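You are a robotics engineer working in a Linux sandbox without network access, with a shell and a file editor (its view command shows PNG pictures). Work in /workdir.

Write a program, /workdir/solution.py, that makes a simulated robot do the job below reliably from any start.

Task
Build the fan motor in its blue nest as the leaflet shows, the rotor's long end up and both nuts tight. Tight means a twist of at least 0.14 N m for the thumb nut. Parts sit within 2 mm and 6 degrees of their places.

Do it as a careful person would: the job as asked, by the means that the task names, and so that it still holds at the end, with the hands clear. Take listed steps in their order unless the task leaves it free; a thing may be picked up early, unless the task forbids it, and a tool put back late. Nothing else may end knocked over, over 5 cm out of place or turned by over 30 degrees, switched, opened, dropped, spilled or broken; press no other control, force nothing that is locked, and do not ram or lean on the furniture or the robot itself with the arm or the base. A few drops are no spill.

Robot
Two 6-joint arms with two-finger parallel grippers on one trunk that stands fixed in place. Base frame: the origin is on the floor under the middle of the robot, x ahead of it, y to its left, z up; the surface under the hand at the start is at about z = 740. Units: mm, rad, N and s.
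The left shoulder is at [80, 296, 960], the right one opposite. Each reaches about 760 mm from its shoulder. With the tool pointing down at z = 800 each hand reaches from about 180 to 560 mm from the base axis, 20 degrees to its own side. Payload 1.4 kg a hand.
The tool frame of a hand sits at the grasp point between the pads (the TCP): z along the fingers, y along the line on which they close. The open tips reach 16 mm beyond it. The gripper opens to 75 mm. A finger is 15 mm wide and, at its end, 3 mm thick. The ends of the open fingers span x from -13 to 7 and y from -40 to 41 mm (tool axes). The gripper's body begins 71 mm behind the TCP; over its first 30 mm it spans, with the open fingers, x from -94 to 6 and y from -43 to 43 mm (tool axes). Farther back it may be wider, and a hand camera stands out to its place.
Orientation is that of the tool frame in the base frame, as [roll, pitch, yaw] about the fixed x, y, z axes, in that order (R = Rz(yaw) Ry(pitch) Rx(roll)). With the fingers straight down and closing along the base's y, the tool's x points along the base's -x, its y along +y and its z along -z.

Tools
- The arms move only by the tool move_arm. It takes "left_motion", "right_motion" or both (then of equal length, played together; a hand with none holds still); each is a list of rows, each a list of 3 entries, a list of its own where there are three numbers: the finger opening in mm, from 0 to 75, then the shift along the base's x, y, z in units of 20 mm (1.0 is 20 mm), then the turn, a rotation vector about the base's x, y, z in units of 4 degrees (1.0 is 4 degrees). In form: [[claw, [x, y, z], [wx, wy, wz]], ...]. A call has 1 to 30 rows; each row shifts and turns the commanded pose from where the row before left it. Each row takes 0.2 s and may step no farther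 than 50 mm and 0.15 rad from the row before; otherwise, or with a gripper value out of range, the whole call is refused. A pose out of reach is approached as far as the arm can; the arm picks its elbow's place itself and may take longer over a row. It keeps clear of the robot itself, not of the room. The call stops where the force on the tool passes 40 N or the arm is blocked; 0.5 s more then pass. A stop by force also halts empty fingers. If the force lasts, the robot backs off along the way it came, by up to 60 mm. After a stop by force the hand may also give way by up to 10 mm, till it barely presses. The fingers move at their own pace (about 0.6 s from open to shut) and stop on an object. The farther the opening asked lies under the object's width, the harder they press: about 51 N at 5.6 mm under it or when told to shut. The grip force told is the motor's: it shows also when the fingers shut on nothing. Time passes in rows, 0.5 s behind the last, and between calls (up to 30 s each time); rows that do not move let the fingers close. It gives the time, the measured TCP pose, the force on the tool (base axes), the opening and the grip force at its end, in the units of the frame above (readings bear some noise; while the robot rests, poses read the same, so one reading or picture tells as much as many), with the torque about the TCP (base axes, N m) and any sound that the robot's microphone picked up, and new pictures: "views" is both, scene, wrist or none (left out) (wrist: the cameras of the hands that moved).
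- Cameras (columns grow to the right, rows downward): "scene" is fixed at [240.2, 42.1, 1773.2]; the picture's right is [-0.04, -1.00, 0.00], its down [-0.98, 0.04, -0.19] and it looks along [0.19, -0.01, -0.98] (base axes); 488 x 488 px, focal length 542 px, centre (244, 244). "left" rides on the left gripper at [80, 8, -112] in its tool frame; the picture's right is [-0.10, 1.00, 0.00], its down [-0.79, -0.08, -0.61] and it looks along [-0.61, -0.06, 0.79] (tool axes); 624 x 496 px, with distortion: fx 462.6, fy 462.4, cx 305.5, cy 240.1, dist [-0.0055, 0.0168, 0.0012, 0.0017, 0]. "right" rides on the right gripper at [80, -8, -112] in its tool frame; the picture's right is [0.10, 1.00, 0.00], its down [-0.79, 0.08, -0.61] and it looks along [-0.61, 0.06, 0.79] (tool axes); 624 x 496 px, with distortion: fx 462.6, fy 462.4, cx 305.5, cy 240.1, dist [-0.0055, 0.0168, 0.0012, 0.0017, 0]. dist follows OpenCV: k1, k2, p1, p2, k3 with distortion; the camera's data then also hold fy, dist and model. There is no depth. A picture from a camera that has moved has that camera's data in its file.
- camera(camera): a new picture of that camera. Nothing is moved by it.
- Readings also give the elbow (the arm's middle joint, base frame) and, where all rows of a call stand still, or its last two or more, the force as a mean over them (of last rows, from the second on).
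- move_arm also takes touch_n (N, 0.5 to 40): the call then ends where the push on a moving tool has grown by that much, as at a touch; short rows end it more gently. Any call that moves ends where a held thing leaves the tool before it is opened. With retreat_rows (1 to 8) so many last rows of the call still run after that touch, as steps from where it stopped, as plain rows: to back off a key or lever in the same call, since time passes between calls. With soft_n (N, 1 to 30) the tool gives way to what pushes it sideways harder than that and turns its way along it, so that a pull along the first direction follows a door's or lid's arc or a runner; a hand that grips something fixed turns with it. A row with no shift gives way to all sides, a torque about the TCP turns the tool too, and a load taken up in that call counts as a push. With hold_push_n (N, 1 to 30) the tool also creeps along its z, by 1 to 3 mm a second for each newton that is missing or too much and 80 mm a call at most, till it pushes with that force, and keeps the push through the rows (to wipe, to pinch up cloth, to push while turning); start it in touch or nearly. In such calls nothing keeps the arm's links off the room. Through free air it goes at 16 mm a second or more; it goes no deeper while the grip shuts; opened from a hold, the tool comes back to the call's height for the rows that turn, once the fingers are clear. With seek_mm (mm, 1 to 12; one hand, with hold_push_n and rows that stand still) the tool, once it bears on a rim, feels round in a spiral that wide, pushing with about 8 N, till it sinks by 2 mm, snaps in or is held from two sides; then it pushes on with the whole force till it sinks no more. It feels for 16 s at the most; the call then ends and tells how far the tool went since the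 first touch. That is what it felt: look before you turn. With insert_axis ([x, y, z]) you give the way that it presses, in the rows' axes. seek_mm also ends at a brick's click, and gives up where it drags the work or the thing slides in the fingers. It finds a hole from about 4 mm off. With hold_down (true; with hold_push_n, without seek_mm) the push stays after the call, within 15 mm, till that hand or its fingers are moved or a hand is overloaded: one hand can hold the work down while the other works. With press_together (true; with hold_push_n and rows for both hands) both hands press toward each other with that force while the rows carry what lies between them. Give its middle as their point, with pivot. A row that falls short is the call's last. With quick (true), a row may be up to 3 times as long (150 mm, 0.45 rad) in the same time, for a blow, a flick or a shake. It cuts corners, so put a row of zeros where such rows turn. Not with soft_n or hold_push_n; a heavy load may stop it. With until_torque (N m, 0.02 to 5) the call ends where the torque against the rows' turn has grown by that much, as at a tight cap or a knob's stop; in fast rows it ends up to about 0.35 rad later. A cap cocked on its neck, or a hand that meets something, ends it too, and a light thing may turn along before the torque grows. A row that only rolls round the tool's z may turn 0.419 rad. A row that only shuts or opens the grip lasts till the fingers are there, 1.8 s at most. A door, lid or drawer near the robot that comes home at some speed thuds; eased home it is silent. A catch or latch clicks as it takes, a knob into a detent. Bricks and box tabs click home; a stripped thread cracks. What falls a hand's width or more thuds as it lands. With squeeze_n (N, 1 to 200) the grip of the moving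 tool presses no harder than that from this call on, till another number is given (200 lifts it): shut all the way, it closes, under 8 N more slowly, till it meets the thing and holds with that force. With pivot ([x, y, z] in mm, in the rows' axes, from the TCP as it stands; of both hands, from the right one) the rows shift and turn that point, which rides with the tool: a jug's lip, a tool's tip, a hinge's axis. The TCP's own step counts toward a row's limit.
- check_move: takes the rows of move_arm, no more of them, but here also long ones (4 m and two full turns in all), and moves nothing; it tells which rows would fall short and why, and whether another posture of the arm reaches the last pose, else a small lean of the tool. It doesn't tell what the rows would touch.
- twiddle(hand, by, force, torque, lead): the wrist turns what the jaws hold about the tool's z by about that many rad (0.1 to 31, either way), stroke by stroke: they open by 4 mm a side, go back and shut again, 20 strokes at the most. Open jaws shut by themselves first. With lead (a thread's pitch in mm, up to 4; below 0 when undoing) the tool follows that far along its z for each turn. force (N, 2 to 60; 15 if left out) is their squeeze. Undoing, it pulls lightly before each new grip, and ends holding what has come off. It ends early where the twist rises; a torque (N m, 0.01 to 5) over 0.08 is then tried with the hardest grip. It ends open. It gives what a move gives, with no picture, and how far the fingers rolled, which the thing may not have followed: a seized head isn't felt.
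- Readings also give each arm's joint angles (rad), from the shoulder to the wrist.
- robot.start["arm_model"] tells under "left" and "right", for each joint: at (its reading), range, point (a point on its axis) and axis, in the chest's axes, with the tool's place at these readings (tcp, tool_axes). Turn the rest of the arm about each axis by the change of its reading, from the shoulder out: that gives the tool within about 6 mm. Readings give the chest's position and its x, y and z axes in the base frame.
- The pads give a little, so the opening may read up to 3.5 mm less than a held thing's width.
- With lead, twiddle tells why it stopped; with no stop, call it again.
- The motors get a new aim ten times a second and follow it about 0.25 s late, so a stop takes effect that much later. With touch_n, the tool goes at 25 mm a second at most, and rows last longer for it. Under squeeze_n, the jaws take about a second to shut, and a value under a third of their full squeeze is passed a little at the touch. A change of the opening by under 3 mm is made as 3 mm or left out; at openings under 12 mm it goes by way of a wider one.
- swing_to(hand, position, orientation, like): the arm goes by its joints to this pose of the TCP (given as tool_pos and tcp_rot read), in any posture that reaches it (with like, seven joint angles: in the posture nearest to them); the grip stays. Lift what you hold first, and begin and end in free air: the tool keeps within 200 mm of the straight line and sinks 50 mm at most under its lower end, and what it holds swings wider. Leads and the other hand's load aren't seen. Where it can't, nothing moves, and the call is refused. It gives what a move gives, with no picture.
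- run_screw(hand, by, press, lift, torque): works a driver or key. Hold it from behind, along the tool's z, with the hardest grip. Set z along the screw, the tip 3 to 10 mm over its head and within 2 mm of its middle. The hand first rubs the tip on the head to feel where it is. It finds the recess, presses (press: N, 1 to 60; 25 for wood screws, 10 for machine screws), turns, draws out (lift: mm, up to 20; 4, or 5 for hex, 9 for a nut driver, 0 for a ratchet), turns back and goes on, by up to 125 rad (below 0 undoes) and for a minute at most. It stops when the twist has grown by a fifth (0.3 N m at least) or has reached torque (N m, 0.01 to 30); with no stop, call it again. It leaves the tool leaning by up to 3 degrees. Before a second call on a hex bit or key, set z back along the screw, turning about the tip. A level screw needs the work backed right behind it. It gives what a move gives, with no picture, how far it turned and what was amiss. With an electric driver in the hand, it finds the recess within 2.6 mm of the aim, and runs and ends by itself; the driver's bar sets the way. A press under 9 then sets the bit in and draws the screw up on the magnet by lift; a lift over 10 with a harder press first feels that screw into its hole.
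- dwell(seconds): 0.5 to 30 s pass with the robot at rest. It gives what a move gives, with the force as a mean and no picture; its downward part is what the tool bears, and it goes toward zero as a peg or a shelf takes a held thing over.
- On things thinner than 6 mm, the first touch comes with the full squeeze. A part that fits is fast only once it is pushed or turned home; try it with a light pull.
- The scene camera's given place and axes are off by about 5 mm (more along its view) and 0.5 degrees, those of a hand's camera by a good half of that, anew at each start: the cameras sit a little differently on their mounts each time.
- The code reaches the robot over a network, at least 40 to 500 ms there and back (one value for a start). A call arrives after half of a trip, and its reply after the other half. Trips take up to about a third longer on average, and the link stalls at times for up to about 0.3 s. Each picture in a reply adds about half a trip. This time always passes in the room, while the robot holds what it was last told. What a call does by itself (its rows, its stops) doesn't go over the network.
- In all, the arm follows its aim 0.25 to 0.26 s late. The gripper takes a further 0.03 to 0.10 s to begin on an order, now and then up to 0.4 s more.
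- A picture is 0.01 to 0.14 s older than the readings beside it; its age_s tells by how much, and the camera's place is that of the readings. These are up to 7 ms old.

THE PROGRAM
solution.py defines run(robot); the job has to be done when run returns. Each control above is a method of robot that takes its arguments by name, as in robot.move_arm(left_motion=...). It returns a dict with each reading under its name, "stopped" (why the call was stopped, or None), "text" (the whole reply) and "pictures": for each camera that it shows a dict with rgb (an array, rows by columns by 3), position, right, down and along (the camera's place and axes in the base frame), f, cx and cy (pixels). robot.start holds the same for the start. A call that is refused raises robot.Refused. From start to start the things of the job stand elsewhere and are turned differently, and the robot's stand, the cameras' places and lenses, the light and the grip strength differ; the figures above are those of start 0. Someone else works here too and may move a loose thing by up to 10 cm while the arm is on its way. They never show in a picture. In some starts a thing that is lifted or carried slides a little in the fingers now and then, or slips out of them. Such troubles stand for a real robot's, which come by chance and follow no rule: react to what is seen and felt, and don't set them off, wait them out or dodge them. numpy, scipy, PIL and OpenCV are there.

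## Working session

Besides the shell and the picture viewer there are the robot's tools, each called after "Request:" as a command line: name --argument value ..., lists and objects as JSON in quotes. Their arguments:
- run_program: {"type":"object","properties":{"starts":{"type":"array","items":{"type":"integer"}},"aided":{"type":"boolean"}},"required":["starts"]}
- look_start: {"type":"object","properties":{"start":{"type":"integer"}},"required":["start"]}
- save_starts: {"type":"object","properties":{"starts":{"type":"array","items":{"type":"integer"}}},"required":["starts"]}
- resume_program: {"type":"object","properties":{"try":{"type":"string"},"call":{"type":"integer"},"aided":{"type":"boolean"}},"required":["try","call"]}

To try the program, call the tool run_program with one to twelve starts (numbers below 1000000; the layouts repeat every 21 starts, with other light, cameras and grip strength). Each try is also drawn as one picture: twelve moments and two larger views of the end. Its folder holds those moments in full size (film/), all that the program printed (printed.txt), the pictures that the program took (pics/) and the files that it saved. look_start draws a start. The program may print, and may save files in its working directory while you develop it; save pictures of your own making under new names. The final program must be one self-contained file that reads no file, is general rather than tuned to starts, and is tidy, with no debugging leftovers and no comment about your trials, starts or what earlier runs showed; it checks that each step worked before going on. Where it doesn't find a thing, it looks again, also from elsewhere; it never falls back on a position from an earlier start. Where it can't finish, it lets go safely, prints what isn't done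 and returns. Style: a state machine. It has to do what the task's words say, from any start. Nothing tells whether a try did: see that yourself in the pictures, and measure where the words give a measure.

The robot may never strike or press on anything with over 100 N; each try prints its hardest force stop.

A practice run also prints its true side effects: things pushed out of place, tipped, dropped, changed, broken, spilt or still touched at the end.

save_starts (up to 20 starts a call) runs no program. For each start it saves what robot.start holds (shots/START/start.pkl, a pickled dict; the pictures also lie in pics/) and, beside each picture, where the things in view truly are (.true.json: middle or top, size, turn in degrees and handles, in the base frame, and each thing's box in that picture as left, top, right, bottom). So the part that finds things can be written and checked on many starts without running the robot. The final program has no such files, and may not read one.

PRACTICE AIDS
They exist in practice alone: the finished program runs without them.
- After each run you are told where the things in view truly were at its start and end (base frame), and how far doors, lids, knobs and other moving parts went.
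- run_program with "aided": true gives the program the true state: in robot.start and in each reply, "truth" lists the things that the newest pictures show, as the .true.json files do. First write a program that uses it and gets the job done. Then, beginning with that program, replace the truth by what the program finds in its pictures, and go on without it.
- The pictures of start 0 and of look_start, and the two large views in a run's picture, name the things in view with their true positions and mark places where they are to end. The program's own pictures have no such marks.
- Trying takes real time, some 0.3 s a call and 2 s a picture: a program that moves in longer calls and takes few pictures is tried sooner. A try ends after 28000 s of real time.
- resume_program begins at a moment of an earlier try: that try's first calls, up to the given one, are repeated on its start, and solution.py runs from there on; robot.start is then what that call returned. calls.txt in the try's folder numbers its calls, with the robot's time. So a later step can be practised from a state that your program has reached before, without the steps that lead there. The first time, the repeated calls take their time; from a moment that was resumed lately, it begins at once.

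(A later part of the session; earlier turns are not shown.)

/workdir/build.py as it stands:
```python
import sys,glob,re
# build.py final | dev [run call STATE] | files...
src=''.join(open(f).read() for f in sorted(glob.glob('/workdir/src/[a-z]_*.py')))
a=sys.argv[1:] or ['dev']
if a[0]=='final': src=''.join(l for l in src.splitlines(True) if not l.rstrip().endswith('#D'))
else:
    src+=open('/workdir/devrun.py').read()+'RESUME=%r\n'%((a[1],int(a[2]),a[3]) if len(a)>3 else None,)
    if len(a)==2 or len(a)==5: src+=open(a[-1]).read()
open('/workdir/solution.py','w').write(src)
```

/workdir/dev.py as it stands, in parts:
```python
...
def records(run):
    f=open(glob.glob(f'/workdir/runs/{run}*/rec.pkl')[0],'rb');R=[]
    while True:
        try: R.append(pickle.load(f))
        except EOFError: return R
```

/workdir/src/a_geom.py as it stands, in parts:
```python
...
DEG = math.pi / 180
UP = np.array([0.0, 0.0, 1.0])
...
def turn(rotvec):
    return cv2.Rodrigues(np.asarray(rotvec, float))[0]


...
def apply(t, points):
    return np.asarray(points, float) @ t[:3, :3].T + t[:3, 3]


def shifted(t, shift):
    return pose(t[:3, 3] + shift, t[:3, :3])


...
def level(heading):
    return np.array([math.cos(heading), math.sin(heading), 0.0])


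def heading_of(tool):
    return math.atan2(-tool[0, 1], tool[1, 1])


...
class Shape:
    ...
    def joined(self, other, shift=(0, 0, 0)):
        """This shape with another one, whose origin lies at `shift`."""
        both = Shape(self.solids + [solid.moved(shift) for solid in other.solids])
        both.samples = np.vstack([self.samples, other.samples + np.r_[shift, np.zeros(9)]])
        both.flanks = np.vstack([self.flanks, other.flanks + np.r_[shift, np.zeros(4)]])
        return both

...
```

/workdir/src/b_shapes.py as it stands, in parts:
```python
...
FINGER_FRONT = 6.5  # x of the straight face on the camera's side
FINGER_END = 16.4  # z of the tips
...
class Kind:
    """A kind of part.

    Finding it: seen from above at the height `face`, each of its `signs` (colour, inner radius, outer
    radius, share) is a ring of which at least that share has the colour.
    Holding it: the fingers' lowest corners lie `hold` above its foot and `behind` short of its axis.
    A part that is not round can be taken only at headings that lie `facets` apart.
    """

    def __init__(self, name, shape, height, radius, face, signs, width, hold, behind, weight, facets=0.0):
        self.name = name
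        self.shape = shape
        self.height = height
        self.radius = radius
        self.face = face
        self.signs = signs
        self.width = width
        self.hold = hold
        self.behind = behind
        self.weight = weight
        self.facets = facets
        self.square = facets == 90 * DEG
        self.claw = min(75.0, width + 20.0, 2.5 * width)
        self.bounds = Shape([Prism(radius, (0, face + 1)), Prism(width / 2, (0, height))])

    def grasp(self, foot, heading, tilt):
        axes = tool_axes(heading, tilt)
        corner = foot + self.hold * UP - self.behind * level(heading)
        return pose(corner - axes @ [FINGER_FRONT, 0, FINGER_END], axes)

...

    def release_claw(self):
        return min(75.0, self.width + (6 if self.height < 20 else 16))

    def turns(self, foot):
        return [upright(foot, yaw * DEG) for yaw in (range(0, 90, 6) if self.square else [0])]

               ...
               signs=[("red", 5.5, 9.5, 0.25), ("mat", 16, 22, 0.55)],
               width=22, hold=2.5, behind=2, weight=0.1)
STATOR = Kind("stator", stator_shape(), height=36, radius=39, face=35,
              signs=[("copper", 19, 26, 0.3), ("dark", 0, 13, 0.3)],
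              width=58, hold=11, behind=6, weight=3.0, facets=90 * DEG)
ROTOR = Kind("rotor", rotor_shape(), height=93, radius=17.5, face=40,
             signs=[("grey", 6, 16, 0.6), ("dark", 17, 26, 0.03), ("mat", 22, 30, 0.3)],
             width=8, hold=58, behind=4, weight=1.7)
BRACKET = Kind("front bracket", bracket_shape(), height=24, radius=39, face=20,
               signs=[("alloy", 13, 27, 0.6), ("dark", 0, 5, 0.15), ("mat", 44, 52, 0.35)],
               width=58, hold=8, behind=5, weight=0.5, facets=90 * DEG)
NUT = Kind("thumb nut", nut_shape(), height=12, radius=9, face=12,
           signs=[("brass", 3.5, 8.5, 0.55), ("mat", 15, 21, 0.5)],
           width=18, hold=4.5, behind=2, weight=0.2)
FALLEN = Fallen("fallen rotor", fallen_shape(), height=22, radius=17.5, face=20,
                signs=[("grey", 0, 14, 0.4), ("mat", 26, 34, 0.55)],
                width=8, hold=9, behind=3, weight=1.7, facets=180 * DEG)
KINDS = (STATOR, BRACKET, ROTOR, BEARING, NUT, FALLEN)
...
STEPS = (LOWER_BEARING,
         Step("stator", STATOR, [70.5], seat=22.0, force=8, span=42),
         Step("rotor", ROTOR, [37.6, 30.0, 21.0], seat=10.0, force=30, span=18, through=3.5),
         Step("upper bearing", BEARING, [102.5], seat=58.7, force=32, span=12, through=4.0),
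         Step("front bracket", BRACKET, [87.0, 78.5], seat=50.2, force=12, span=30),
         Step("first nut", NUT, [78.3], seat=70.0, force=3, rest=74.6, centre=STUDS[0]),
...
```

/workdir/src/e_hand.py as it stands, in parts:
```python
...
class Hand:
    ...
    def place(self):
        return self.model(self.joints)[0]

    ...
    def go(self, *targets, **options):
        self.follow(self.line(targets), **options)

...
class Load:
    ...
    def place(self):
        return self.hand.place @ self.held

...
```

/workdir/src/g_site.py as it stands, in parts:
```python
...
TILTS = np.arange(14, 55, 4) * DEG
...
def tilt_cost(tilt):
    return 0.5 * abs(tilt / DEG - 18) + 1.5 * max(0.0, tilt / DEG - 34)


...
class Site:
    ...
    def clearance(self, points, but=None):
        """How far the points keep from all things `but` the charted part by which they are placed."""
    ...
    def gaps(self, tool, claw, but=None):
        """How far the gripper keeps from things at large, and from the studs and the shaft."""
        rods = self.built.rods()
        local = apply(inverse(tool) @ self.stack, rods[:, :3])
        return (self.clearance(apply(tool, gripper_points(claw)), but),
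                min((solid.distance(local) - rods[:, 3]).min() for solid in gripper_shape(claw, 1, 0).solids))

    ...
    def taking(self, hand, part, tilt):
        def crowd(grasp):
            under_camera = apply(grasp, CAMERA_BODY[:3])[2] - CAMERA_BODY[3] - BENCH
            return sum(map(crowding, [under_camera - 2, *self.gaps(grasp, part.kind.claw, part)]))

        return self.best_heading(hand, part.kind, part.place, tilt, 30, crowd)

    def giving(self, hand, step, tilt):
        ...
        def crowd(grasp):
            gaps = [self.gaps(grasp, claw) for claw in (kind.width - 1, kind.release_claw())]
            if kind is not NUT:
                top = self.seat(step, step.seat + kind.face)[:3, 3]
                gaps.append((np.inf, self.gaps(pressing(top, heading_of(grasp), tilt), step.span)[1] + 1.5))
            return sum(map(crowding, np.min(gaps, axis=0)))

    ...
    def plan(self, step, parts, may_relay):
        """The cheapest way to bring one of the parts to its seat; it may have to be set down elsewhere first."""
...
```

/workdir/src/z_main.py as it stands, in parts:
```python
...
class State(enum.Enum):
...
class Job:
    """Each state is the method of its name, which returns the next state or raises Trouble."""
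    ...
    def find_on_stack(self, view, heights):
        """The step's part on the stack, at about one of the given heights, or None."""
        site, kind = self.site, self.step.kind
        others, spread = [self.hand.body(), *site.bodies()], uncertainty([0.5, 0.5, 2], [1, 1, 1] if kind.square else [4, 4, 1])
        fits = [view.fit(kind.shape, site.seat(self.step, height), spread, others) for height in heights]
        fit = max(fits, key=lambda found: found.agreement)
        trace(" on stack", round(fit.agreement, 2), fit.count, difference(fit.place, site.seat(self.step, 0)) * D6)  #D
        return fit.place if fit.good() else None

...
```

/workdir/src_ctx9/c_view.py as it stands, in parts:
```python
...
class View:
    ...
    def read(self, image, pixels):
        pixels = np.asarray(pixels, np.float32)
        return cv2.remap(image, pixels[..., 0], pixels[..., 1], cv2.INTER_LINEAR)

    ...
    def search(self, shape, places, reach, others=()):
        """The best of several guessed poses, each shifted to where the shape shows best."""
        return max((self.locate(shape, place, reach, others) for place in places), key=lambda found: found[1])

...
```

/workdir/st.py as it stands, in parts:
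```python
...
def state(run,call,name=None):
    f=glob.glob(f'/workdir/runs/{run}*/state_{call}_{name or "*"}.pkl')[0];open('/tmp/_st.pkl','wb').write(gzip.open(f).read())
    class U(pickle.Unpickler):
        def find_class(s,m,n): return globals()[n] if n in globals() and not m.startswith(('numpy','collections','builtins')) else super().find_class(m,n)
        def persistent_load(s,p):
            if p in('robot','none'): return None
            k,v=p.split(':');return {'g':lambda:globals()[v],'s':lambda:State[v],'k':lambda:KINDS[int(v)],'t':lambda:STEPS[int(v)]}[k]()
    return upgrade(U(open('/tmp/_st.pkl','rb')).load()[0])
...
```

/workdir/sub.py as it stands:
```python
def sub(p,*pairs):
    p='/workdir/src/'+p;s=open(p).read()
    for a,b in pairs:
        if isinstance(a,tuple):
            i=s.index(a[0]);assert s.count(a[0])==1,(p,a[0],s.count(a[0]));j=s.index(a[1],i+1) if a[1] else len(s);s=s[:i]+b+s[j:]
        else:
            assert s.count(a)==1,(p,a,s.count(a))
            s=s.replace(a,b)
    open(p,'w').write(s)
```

View /workdir/tmp/a.png

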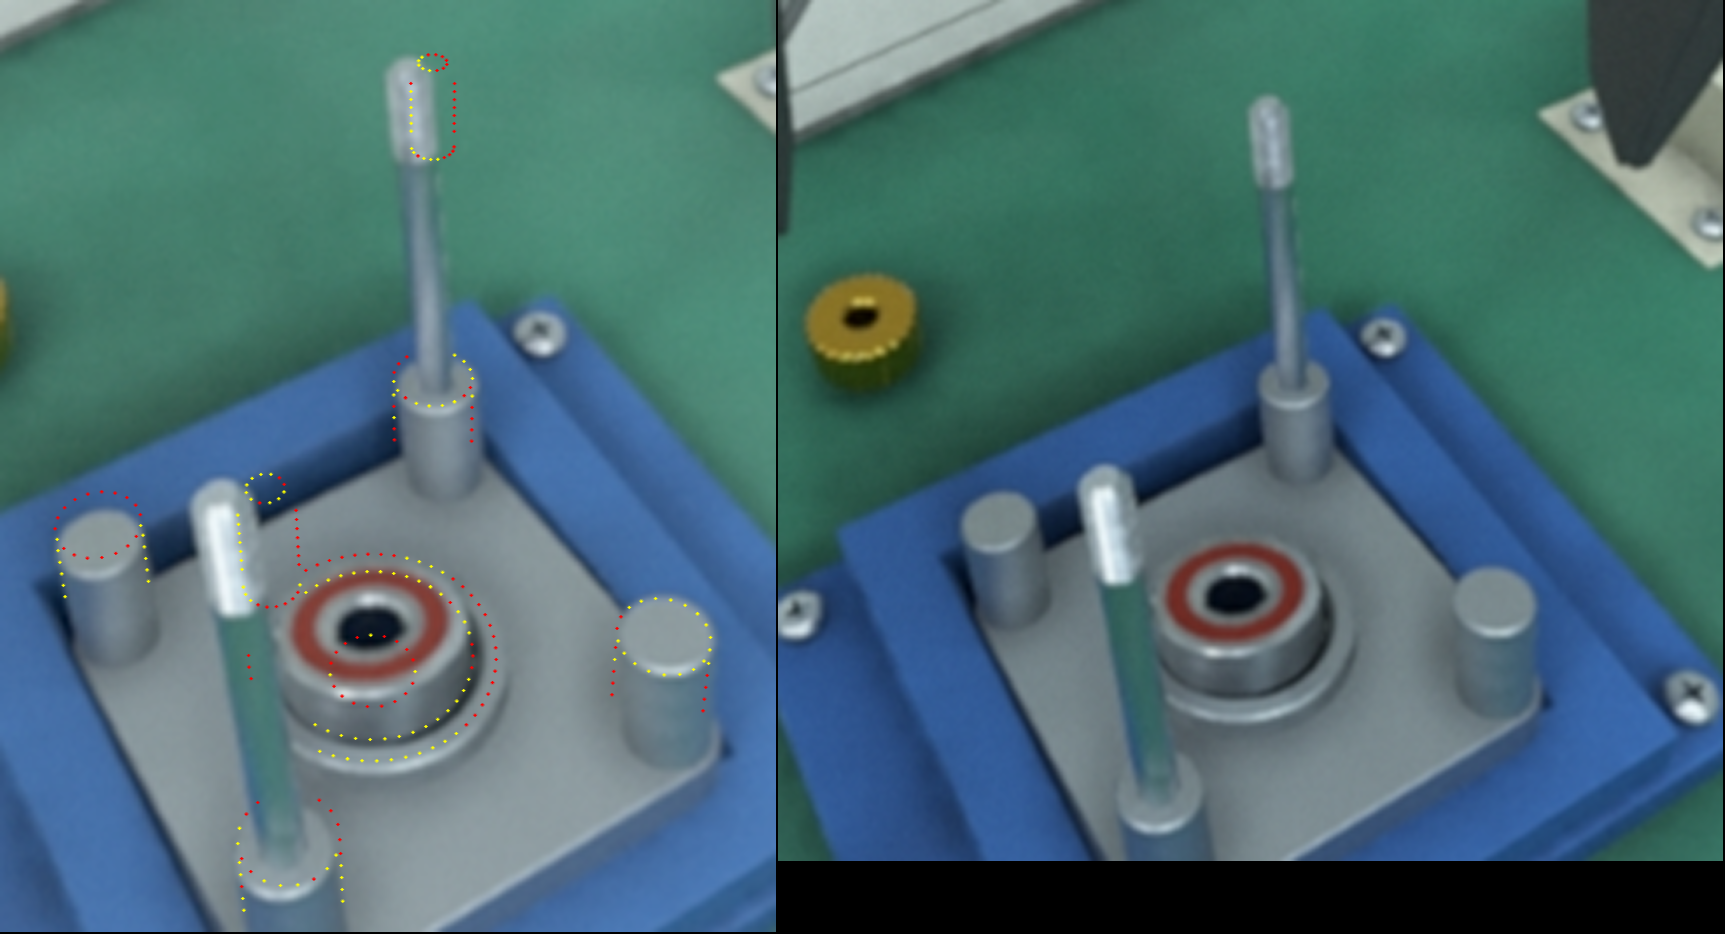

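```bash
cd /workdir && grep -n "def rear_shape" -A22 src/b_shapes.py; grep -n "def bracket_shape" -A18 src/b_shapes.py; grep -n "def nest_shape" -A16 src/b_shapes.py; cat > t7.py <<'E'
from st import *
import re
for f in sorted(glob.glob('runs/058*/log.txt')+glob.glob('runs/070*/log.txt')):
    run=f.split('/')[1];L=open(f).read();c=int(re.search(r'== CHECK lower bearing call (\d+)',L[L.index('== REGRIP'):])[1])
    try: job=state(run,c,'CHECK')
    except Exception as e: print(run,e);continue
    out=run
    for r in records(run):
        if r['what']=='move' and c-3<=r['n']<=c+1:
            t=r['tool'];h=heading_of(t);tip=turn(-UP*h)@(apply(t,[FINGER_FRONT,0,FINGER_END])-job.site.stack[:3,3])
            out+=' | %.1f %.1f %.1f o%.1f'%(*tip,r['opening'])
    seg=L[L.index('== REGRIP'):];m=re.search(r'on stack (.*)',seg)
    print(out,'hd %.0f tl %.0f'%(h/DEG,job.plan.tilt/DEG),'LEFT' if 'left the tool' in seg[:seg.index('on stack')] else '',re.sub(' +',' ',m[1]))
E
python t7.py
```

```text
92:def rear_shape():
93-    """The rear bracket; its origin is that of the nest in which it lies."""
94-    shape = Shape([Prism(29.0, (8, 14.0), square=True, bore=5.0), Prism(14.4, (14.0, 17.4), bore=11.7)])
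95-    shape.circle(14.4, 17.4)
96-    shape.circle(11.7, 17.4, outward=(-1, 0))
97-    shape.circle(5.0, 14.1, DARKER, outward=(-1, 0))
98-    for centre in CORNERS:
99-        shape.solids.append(Prism(5.03, (14.0, 29.95), centre))
100-        shape.circle(5.03, 29.95, centre=centre)
101-        shape.flank(5.03, (18, 28), centre=centre)
102-    for centre in STUDS:
103-        shape.solids.append(Prism(2.5, (29.95, STUD_TOP - 0.8), centre))
104-        shape.flank(2.5, (68.3, 76.2), centre=centre, pitch=1)
105-        shape.circle(2.5, 66.6, centre=centre, outward=(0.3, -1), pitch=0.8)
106-        shape.circle(1.65, STUD_TOP, centre=centre, outward=(1, 1), pitch=0.8)
107-    return shape
108-
109-
110-def bearing_shape():
111-    shape = Shape([Prism(10.6, (0, 6.4), bore=4.6)])
112-    shape.circle(11.1, 6.56, pitch=1.3)
113-    shape.circle(10.95, 0, outward=(0.3, -1), pitch=2.5)
114-    shape.flank(10.95, (1, 6))
163:def bracket_shape():
164-    shape = Shape([*rounded_slab(28.7, (16.2, 19.8)), Prism(11.5, (19, 23.3), bore=5.3), Prism(14, (13, 17))])
165-    shape.outline(29.15, 20.0, corner=6.3)
166-    shape.outline(29.15, 16.05, outward=(0.3, -1), corner=6.3)
167-    for centre in CORNERS:
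168-        shape.solids.append(Prism(5.2, (0, 16.2), centre))
169-        shape.circle(2.85, 20.0, DARKER, centre, (-1, 0), pitch=1.5)
170-        shape.flank(5.5, (1, 15), centre=centre)
171-        shape.circle(5.5, 0, centre=centre, outward=(0.3, -1))
172-    shape.circle(11.9, 23.55)
173-    shape.circle(11.9, 20.1, outward=(0.3, -1))
174-    shape.circle(5.05, 23.55, DARKER, outward=(-1, 0))
175-    return shape
176-
177-
178-def nut_shape():
179-    shape = Shape([Prism(8.5, (4.0, 11.5), bore=3), Prism(5.2, (0, 4.0))])
180-    shape.circle(8.99, 12, FROM_BRASS, pitch=1.2)
181-    shape.circle(8.99, 3.85, outward=(0.3, -1), pitch=1.2)
82:def nest_shape():
83-    shape = Shape([Prism((43.1, 57.05), (0, 7.65), square=True),
84-                   Prism(41.5, (7.65, 17.1), bore=30.3, square=True, square_bore=True)])
85-    shape.outline((43.1, 57.05), 7.65)
86-    shape.outline((43.1, 57.05), 1.2, FROM_BLUE, (0.3, -1))
87-    shape.outline(41.5, 17.1)
88-    shape.outline(30.3, 17.1, outward=(-1, 0))
89-    return shape
90-
91-
92-def rear_shape():
93-    """The rear bracket; its origin is that of the nest in which it lies."""
94-    shape = Shape([Prism(29.0, (8, 14.0), square=True, bore=5.0), Prism(14.4, (14.0, 17.4), bore=11.7)])
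95-    shape.circle(14.4, 17.4)
96-    shape.circle(11.7, 17.4, outward=(-1, 0))
97-    shape.circle(5.0, 14.1, DARKER, outward=(-1, 0))
98-    for centre in CORNERS:
058_start112 | -2.8 -0.4 20.4 o20.2 | -2.6 -2.1 14.2 o20.2 | -3.2 -1.1 18.1 o20.2 | -2.4 -1.4 18.2 o28.2 | -2.1 -1.6 80.2 o28.2 hd -43 tl 26  0.93 137 [ 0.05 0.05 15.8 0.42 0.18 -0. ]
058_start114 | -1.6 -0.1 21.2 o20.7 | -1.9 -0.6 19.8 o20.7 | -2.0 -0.4 18.2 o20.7 | -2.5 -0.8 17.9 o28.6 | -2.9 -0.8 34.2 o27.5 hd -47 tl 18 LEFT 0.92 159 [ 0.15 0.04 15.47 0.7 0. 0. ]
058_start115 | -2.1 -0.4 21.4 o20.5 | -2.3 -1.4 16.9 o20.5 | -3.1 -1.6 17.9 o20.5 | -2.4 -1.1 17.8 o28.3 | -4.0 -1.8 36.0 o27.6 hd -44 tl 18 LEFT 0.91 156 [ 0.07 0.07 14.77 0.16 0.08 -0. ]
058_start116 | -1.7 0.1 21.8 o20.6 | -5.0 -1.1 13.3 o20.6 | -2.8 -0.0 18.9 o20.6 | -2.5 -0.0 19.5 o27.4 | -2.3 0.2 82.0 o27.4 hd -42 tl 22  0.89 112 [ 0.06 -0.22 14.13 -0.09 0.41 0. ]
058_start117 | -1.5 0.1 21.2 o20.3 | -3.4 -0.4 12.7 o20.3 | -2.0 -0.1 19.1 o20.3 | -0.8 -0.1 20.1 o28.3 | -0.4 0.2 79.0 o28.3 hd -35 tl 26  0.88 112 [-0.16 -0. 15.63 -0.73 -0.5 0. ]
058_start118 | -2.6 -0.3 21.3 o20.7 | -3.4 -0.1 16.9 o20.7 | -4.2 -0.3 17.7 o20.7 | -3.8 -0.6 18.5 o27.8 | -3.8 -1.3 83.1 o27.8 hd -38 tl 30  0.87 92 [ 0.03 -0.3 15.09 0.3 0.11 0. ]
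058_start119 | -1.8 -0.1 22.1 o28.3 | 1.9 1.5 25.6 o0.0 | 2.0 3.1 25.9 o28.0 | 2.0 3.1 80.8 o28.0 hd -37 tl 34  0.89 61 [-0.31 -0.28 15.35 1.12 -2.71 0. ]
058_start120 | -2.8 -0.5 21.2 o20.2 | -6.7 -2.3 14.3 o20.2 | -3.3 -0.9 18.2 o20.2 | -3.1 -0.7 18.5 o28.3 | -2.5 -0.7 83.3 o28.3 hd -45 tl 18  0.94 158 [-0.04 -0.23 15.5 0.72 -0.27 -0. ]
070_start121 | -1.5 0.2 22.1 o20.7 | -2.3 -0.4 13.8 o20.7 | -2.2 -0.2 18.2 o20.7 | -1.6 0.1 19.4 o27.6 | -1.6 -0.1 82.7 o27.6 hd -45 tl 18  0.9 142 [-0.11 0.06 14.36 0.33 0.85 -0. ]
070_start122 | -2.2 0.0 22.1 o20.7 | -3.3 -0.9 15.0 o20.7 | -3.6 -0.4 17.7 o20.7 | -2.6 -0.1 19.4 o27.8 | -2.9 -0.3 81.9 o27.8 hd -47 tl 22  0.88 140 [ 0.05 -0.01 14.18 0.29 0.59 -0. ]
070_start123 | -3.3 0.3 21.2 o20.1 | -10.9 -1.6 10.3 o20.1 | -3.9 0.1 19.4 o20.1 | -5.3 -0.3 18.4 o28.3 | -4.9 -0.3 85.4 o28.1 hd -38 tl 26  0.89 131 [ 0.11 0.03 14.67 0.61 0.7 -0. ]
070_start124 | -1.4 0.1 22.0 o20.3 | 0.9 -1.2 17.3 o20.0 | -0.1 -1.3 19.2 o20.0 | -1.7 -1.4 17.5 o27.3 | -3.7 -0.6 80.1 o27.8 hd -45 tl 18  0.89 161 [-0.35 -0.37 17.38 3.83 13.93 0.01]
070_start126 | -2.5 -0.2 21.1 o20.2 | -3.6 -1.2 12.3 o20.2 | -3.3 -0.6 17.7 o20.2 | -3.2 -0.6 17.9 o28.3 | -4.0 -0.8 81.3 o28.3 hd -45 tl 18  0.91 142 [-0.2 0.12 15.9 0.02 -0.26 0. ]
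070_start127 | -2.3 -0.1 21.5 o20.4 | -0.6 0.7 18.5 o20.4 | -3.9 -1.0 17.2 o20.4 | -3.3 -0.6 17.7 o28.1 | -3.6 -0.4 82.6 o28.1 hd -45 tl 18  0.91 155 [-0.09 -0.1 14.63 0.09 0.15 -0. ]
070_start128 | -2.3 0.0 21.3 o20.0 | -4.0 -0.2 15.1 o20.0 | -3.0 0.0 18.0 o20.0 | -2.5 0.0 18.6 o28.0 | -1.0 0.1 83.1 o28.0 hd -38 tl 26  0.87 114 [ 0.19 -0.03 14.84 0.88 0.31 -0. ]
070_start129 | -1.0 0.6 21.6 o20.2 | -2.5 -0.1 17.5 o20.3 | -0.9 0.6 18.6 o20.3 | -1.3 0.6 19.4 o28.3 | -1.7 0.4 81.9 o28.3 hd -45 tl 18  0.92 158 [-0.11 0.21 15.79 1. 1.84 0. ]
070_start130 | -2.1 0.3 21.3 o20.2 | -0.7 0.3 17.3 o20.2 | -2.7 0.1 18.2 o20.2 | -1.9 0.2 19.5 o28.3 | -1.3 -0.8 83.5 o28.3 hd -37 tl 26  0.9 111 [ 0.1 -0.29 15.33 -0.41 1. 0. ]
070_start131 | -2.2 -0.1 21.9 o20.7 | -10.5 -0.8 6.6 o20.7 | -3.6 -0.2 19.1 o20.7 | -3.3 -0.0 20.0 o27.5 | -3.4 -0.2 83.0 o27.5 hd -39 tl 30  0.9 125 [ 0.09 -0.17 16.2 0.27 0.89 -0. ]
070_start132 | -2.9 -0.2 21.3 o20.8 | -0.9 0.1 15.8 o20.8 | -3.6 0.1 17.4 o20.8 | -4.8 -0.0 16.5 o28.5 | -4.2 0.1 40.9 o27.6 hd -40 tl 34 LEFT 0.92 100 [ 0.14 -0.05 15.33 0.36 1.41 -0. ]
070_start133 | -0.6 -0.2 22.1 o20.1 | -2.3 -2.3 15.8 o20.1 | -1.4 -1.5 18.4 o20.1 | -1.5 -1.3 18.6 o28.1 | -2.0 -1.0 83.8 o28.1 hd -43 tl 26  0.9 126 [-0.02 -0.05 14.08 -0.66 -0.27 0. ]
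```

```bash
cd /workdir && cat > t8.py <<'E'
import glob,re,ast,numpy as np
n=0
for f in sorted(glob.glob('runs/0[3-7]*/log.txt')):
    L=open(f).read()
    if 'FINISH' in L and 'FIND_NEST' in L: n+=1
    for m in re.finditer(r'TROUBLE PICK the (\w[\w ]*) is no longer',L):
        if 'fallen' in m[1]: continue
        a=re.findall(r'plan \w+ [\d.]+ \[([^]]*)\]',L[:m.start()]);b=re.search(r'plan \w+ ([\d.]+) \[([^]]*)\]',L[m.start():]);c=re.search(r'chart (.*)',L[m.start():])
        if a and c:
            p=np.array(a[-1].split(),float)[:2];C=[x[1:] for x in ast.literal_eval(c[1]) if x[0]==m[1]]
            if C:
                q=min(C,key=lambda x:np.linalg.norm(x-p));print(f.split('/')[1],m[1],p.round(),q,round(np.linalg.norm(q-p)),b and b[1])
print(n)
E
python t8.py; grep -n "def gripper_shape" -B8 -A52 src/b_shapes.py
```

```text
038_start64 stator [648. 172.] (650.0, 172.0) 2 13.5
038_start64 stator [650. 172.] (655.0, 170.0) 5 14.0
038_start64 stator [655. 170.] (648.0, 177.0) 10 12.9
038_start64 stator [648. 177.] (653.0, 172.0) 7 14.4
038_start64 thumb nut [411. 255.] (411.0, 256.0) 1 0.4
038_start64 thumb nut [411. 256.] (412.0, 255.0) 1 0.3
038_start64 thumb nut [412. 255.] (410.0, 253.0) 3 0.3
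038_start64 thumb nut [410. 253.] (412.0, 257.0) 4 0.4
038_start64 thumb nut [412. 257.] (412.0, 255.0) 2 0.4
038_start64 thumb nut [412. 255.] (412.0, 255.0) 1 0.4
038_start64 thumb nut [412. 255.] (412.0, 254.0) 1 0.3
038_start64 thumb nut [412. 254.] (412.0, 256.0) 2 0.4
038_start64 thumb nut [412. 256.] (411.0, 256.0) 1 0.4
038_start67 bearing [464. 160.] (470.0, 93.0) 68 5.7
047_start87 stator [639. 189.] (678.0, 255.0) 77 65.8
047_start90 bearing [438. -81.] (388.0, -129.0) 69 19.0
047_start91 front bracket [ 428. -241.] (527.0, -234.0) 99 16.6
049_start111 stator [569. 224.] (527.0, 262.0) 56 32.1
049_start93 bearing [441. 460.] (366.0, 406.0) 93 13.4
049_start97 stator [605.  95.] (522.0, 125.0) 88 14.2
049_start99 thumb nut [621.  39.] (622.0, 40.0) 1 25.7
050_start107 bearing [449. 248.] (508.0, 233.0) 61 18.4
050_start110 front bracket [ 427. -302.] (461.0, -358.0) 66 11.5
050_start111 front bracket [ 541. -283.] (588.0, -312.0) 55 24.1
050_start93 stator [655.  47.] (647.0, 44.0) 9 90.5
050_start93 stator [647.  44.] (645.0, 46.0) 3 100.1
050_start93 stator [645.  46.] (652.0, 47.0) 7 89.2
050_start93 stator [652.  47.] (645.0, 43.0) 8 104.4
057_start102 bearing [514. -14.] (469.0, -98.0) 95 18.1
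057_start106 bearing [564. 411.] (660.0, 423.0) 97 12.7
070_start121 front bracket [636.  71.] (662.0, 134.0) 68 145.4
070_start129 bearing [471. 295.] (463.0, 360.0) 65 11.9
37
37-    points += itertools.product(np.linspace(-94, 7, 9), np.linspace(-45, 45, 9), [-71])
38-    points += itertools.product((15, 30, 45, 60), (-12, 0, 12), [-100])
39-    points += [CAMERA_BODY[:3] + [CAMERA_BODY[3] * math.cos(angle), y, CAMERA_BODY[3] * math.sin(angle)]
40-               for angle in np.arange(-1, 3.5, 0.6) for y in (-24, -12, 0, 12, 24)]
41-    return np.array(points, float)
42-
43-
44-@functools.lru_cache(maxsize=64)
45:def gripper_shape(opening, side, margin=0.6):
46-    """`side` is +1 for the left hand and -1 for its mirror image, the right one."""
47-    shape = Shape()
48-    for way in (1, -1):
49-        def at(x, y, z):
50-            return [x, way * (opening / 2 + y), z]
51-
52-        for levels in ((FINGER_END, -10.5), (-10.5, -32.0), (-32.0, -61.0)):
53-            corners = []
54-            for z in levels:
55-                back, inner, outer = finger_section(z)
56-                corners += [at(FINGER_FRONT, inner, z), at(FINGER_FRONT, outer, z),
57-                            at(back, inner, z), at(back, min(outer, FINGER_SIDE), z)]
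58-            shape.solids.append(Hull(corners, margin))
59-        shape.line(at(FINGER_FRONT, 3.18, 15), at(FINGER_FRONT, 7.39, -8), [0, way, 0], pitch=1.5)
60-        shape.line(at(FINGER_FRONT, 8.79, -13), at(FINGER_FRONT, 19.98, -40), [0, way, 0], pitch=1.5)
61-        shape.line(at(FINGER_FRONT, 0.2, 16.6), at(FINGER_FRONT, 2.4, 16.6), [0, 0, 1], pitch=0.5)
62-        sloping = [at(*finger_section(z)[:2], z) for z in (14, 4, -16, -24 if way == side else -34)]
63-        for start, end in zip(sloping, sloping[1:]):
64-            shape.line(start, end, [0, -way, 0], pitch=2.0)
65-    rail = side * (opening / 2 + np.array([-38.0, 25.0]))
66-    shape.solids.append(Hull(list(itertools.product((-40, 7), rail, (-60, -72))), margin))
67-    shape.solids.append(Hull(list(itertools.product((-94, 7), (-45, 45), (-71, -101))), margin))
68-    return shape
69-
70-
71-# ---------------------------------------------------------------------------------------------
72-# The nest and the motor's parts, each with its origin in the middle of its foot
73-# ---------------------------------------------------------------------------------------------
74-
75-BENCH = 740.0
76-CORNER = 23.25  # the posts, studs and corner holes lie at plus and minus this
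77-CORNERS = [(sx * CORNER, sy * CORNER) for sx in (1, -1) for sy in (1, -1)]
78-STUDS = [(CORNER, -CORNER), (-CORNER, CORNER)]
79-STUD_TOP = 78.5
80-
81-
82-def nest_shape():
83-    shape = Shape([Prism((43.1, 57.05), (0, 7.65), square=True),
84-                   Prism(41.5, (7.65, 17.1), bore=30.3, square=True, square_bore=True)])
85-    shape.outline((43.1, 57.05), 7.65)
86-    shape.outline((43.1, 57.05), 1.2, FROM_BLUE, (0.3, -1))
87-    shape.outline(41.5, 17.1)
88-    shape.outline(30.3, 17.1, outward=(-1, 0))
89-    return shape
90-
91-
92-def rear_shape():
93-    """The rear bracket; its origin is that of the nest in which it lies."""
94-    shape = Shape([Prism(29.0, (8, 14.0), square=True, bore=5.0), Prism(14.4, (14.0, 17.4), bore=11.7)])
95-    shape.circle(14.4, 17.4)
96-    shape.circle(11.7, 17.4, outward=(-1, 0))
97-    shape.circle(5.0, 14.1, DARKER, outward=(-1, 0))
```

```bash
cd /workdir && nproc && cat > e11.py <<'E'
from sub import sub
sub('b_shapes.py',
('''    Holding it: the fingers' lowest corners lie `hold` above its foot and `behind` short of its axis.
''','''    Holding it: the fingers' lowest corners lie `hold` above its foot and `behind` short of its axis;
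    they open to `release` to let it go.
'''),
('width, hold, behind, weight, facets=0.0):','width, release, hold, behind, weight, facets=0.0):'),
('        self.hold = hold\n','        self.release = release\n        self.hold = hold\n'),
(('    def release_claw','    def turns'),''),
('width=22, ','width=22, release=36, '),
('width=58, hold=11','width=58, release=74, hold=11'),
('width=58, hold=8','width=58, release=74, hold=8'),
('width=8, hold=58','width=8, release=24, hold=58'),
('width=8, hold=9','width=8, release=24, hold=9'),
('width=18, ','width=18, release=24, '))
E
python e11.py && sed -i 's/release_claw()/release/' src/*.py && cat > mc.py <<'E'
from st import *
import re,multiprocessing as mp
def one(a):
    run,c,name=a;job=state(run,c,'PICK');site=job.site;part=job.plan.part;p0=part.place.copy();rng=np.random.default_rng(c);out=[]
    while len(out)<25:
        part.place=shifted(p0,level(rng.uniform(0,6.3))*rng.uniform(55,100)*(len(out)>0));f=part.foot
        if out and (f[0]>690 or site.clearance((f+UP*5)[None],part)+4<part.kind.radius+5): 
            if rng.random()<0.002: break
            continue
        best=(np.inf,)
        for h in job.hands:
            for t in TILTS:
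                cost,hd=site.taking(h,part,t)
                if hd is not None:
                    g=part.kind.grasp(f,hd,t);best=min(best,(cost+tilt_cost(t),min(site.gaps(g,part.kind.claw,part)),t/DEG,h.name))
        out.append((run,name,f[:2].round(),*best))
    return out
if __name__=='__main__':
    A=[]
    for f in sorted(glob.glob('runs/058*/log.txt')+glob.glob('runs/070*/log.txt')):
        L=open(f).read()
        for name in sys.argv[1:]:
            m=re.search(r'== PICK %s call (\d+)'%name,L)
            if m: A.append((f.split('/')[1],int(m[1]),name))
    with mp.Pool(4) as p: R=p.map(one,A)
    for name in sys.argv[1:]:
        X=[x for r in R for x in r[1:] if x[1]==name];g=np.array([x[4] if len(x)>4 else -99 for x in X])
        print(name,len(X),'none',(g==-99).mean().round(3),'<-2',(g<-2).mean().round(3),'<2',(g<2).mean().round(3))
        print('  unmoved',[(r[0][0][-3:],round(r[0][3]),round(r[0][4])) for r in R if r[0][1]==name and r[0][3]>25])
        print('  bad',[(x[0][-3:],*map(int,x[2])) for x,y in zip(X,g) if y<-2][:40])
E
OMP_NUM_THREADS=1 OPENBLAS_NUM_THREADS=1 timeout 550 python mc.py stator "front bracket"
```

```text
2multiprocessing.pool.RemoteTraceback: 
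"""
Traceback (most recent call last):
  File "/workdir/mc.py", line 4, in one
    run,c,name=a;job=state(run,c,'PICK');site=job.site;part=job.plan.part;p0=part.place.copy();rng=np.random.default_rng(c);out=[]
                     ~~~~~^^^^^^^^^^^^^^
  File "/workdir/st.py", line 11, in state
    return upgrade(U(open('/tmp/_st.pkl','rb')).load()[0])
                   ~~~~~~~~~~~~~~~~~~~~~~~~~~~~~~~~~^^
EOFError: Ran out of input
"""

The above exception was the direct cause of the following exception:

Traceback (most recent call last):
  File "/workdir/mc.py", line 25, in <module>
    with mp.Pool(4) as p: R=p.map(one,A)
                            ~~~~~^^^^^^^
EOFError: Ran out of input
```

```bash
cd /workdir && sed -i "s#;open('/tmp/_st.pkl','wb').write(gzip.open(f).read())##; s#open('/tmp/_st.pkl','rb')#io.BytesIO(gzip.open(f).read())#" st.py && sed -i 's/Pool(4)/Pool(2)/' mc.py && OMP_NUM_THREADS=1 OPENBLAS_NUM_THREADS=1 timeout 570 python mc.py stator "front bracket"
```

```text
stator 456 none 0.0 <-2 0.004 <2 0.042
  unmoved [('114', 90, -1)]
  bad [('114', 667, 116), ('129', 665, 216)]
front bracket 406 none 0.0 <-2 0.005 <2 0.015
  unmoved []
  bad [('121', 676, 148), ('121', 673, 156)]
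```

```bash
cd /workdir && cat > t9.py <<'E'
import glob,re,sys,math
for f in sorted(sum((glob.glob(f'runs/{a}*/log.txt') for a in sys.argv[1:]),[])):
    L=open(f).read();out=f.split('/')[1][-3:]
    for seg in L.split('\n== '):
        H=[float(x.split()[2]) for x in re.findall(r'on stack [\d.]+ \d+ \[([^]]*)\]',seg)]
        if seg.startswith('RUN_DOWN') and H:
            m=re.search(r'strokes (\w+) \[([^]]*)\]',seg);t,a,b=map(float,m[2].split());out+=f' || {m[1][0]} t{t:.0f} arc {a-b:.0f} n{len(H)-4} {H[3] if len(H)>3 else 0:.1f}>{H[-1]:.1f}'
        if seg.startswith('TIGHTEN') and H:
            F=list(map(float,re.findall(r'felt \[([^]]*)\]',seg)));out+=f' T n{len(H)}/{math.ceil(4.4/.8*360/(a-b))+6} >{H[-1]:.1f} idle {sum(F[:8])/8:.2f} last {F[-1]:.2f}({len(F)-8})'
    print(out)
E
python t9.py 058 070
```

```text
112 || r t34 arc 66 n16 74.8>72.2 T n20/36 >69.9 idle 0.09 last 0.35(1) || l t26 arc 126 n11 75.2>72.1 T n9/22 >70.4 idle 0.10 last 0.40(1)
114 || l t18 arc 84 n15 75.2>72.3 T n14/30 >70.2 idle 0.07 last 0.37(3) || l t26 arc 132 n11 75.4>72.2 T n8/21 >70.8 idle 0.10 last 0.32(5)
115
116 || l t30 arc 60 n20 74.8>72.2 T n20/40 >70.1 idle 0.09 last 0.29(3) || l t26 arc 132 n11 75.3>72.2 T n8/21 >70.7 idle 0.10 last 0.52(1)
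117 || r t34 arc 66 n18 74.5>72.3 T n4/36 >71.8 idle 0.12 last 0.11(0) || r t34 arc 66 n0 71.6>71.6 T n15/36 >70.0 idle 0.15 last 0.41(3) || l t30 arc 132 n9 74.8>72.3 T n10/21 >70.2 idle 0.10 last 0.35(1)
118 || r t34 arc 54 n24 75.0>72.3 T n29/43 >69.9 idle 0.08 last 0.44(3) || l t30 arc 132 n10 75.3>72.3 T n9/21 >70.6 idle 0.09 last 0.35(3)
119 || r t42 arc 48 n24 75.0>72.4 T n27/48 >70.0 idle 0.11 last 0.34(6) || l t34 arc 84 n16 75.2>72.4 T n12/30 >70.6 idle 0.11 last 0.34(2)
120 || l t26 arc 72 n18 74.6>72.1 T n17/34 >69.9 idle 0.08 last 0.29(1) || l t30 arc 132 n9 74.8>72.3 T n10/21 >70.1 idle 0.12 last 0.38(6)
121
122 || l t30 arc 60 n17 74.6>72.4 T n22/40 >69.9 idle 0.09 last 0.32(1) || l t26 arc 132 n11 75.3>72.2 T n8/21 >70.6 idle 0.09 last 0.42(7)
123 || l t30 arc 60 n18 74.4>72.3 T n23/39 >69.9 idle 0.08 last 0.37(1) || l t26 arc 132 n10 75.1>72.4 T n9/21 >70.6 idle 0.07 last 0.30(3)
124
126 || l t26 arc 78 n19 75.2>72.3 T n13/32 >70.7 idle 0.09 last 0.43(3) || l t30 arc 132 n11 75.3>72.1 T n8/21 >70.6 idle 0.10 last 0.32(3)
127 || l t18 arc 90 n15 74.9>72.3 T n12/28 >70.8 idle 0.07 last 0.29(1) || l t26 arc 132 n10 75.2>72.3 T n9/21 >70.6 idle 0.09 last 0.30(2)
128 || l t30 arc 54 n22 74.6>72.4 T n24/43 >70.1 idle 0.08 last 0.31(2) || l t26 arc 132 n11 75.5>72.3 T n8/21 >70.8 idle 0.10 last 0.32(4)
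129 || l t26 arc 78 n14 74.7>72.3 T n17/32 >70.4 idle 0.08 last 0.35(3) || l t30 arc 132 n10 75.2>72.2 T n9/21 >70.5 idle 0.10 last 0.42(6)
130 || r t34 arc 60 n17 74.7>72.4 T n23/39 >70.0 idle 0.10 last 0.32(5) || l t26 arc 132 n11 75.4>72.3 T n8/21 >70.7 idle 0.12 last 0.35(2)
131 || r t30 arc 60 n19 74.9>72.3 T n21/39 >69.9 idle 0.10 last 0.39(1) || l t26 arc 126 n10 75.2>72.4 T n10/22 >70.4 idle 0.09 last 0.60(1)
132 || r t42 arc 48 n23 74.8>72.3 T n28/48 >70.1 idle 0.12 last 0.41(1) || l t34 arc 96 n14 75.2>72.4 T n13/27 >70.5 idle 0.12 last 0.45(2)
133 || r t34 arc 66 n18 75.1>72.3 T n18/36 >69.9 idle 0.11 last 0.52(1) || l t26 arc 126 n9 74.8>72.2 T n11/22 >69.9 idle 0.07 last 0.32(1)
```

```bash
cd /workdir && cat > x10.py <<'E'
# feels the first nut once more after the second is tight
_ns=Job.next_step
def _next(self):
    if self.step is STEPS[-2] and not hasattr(self,'before'): self.before=self.site.built
    s=_ns(self)
    if s is State.FINISH and not hasattr(self,'again'):
        self.again=1;self.steps=[STEPS[-2]];st=STEPS[-1];self.site.built=self.before.joined(NUT.shape,(*st.centre,st.seat));return State.CHECK
    return s
Job.next_step=_next
E
python build.py dev x10.py
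```

```text
(no output)
```

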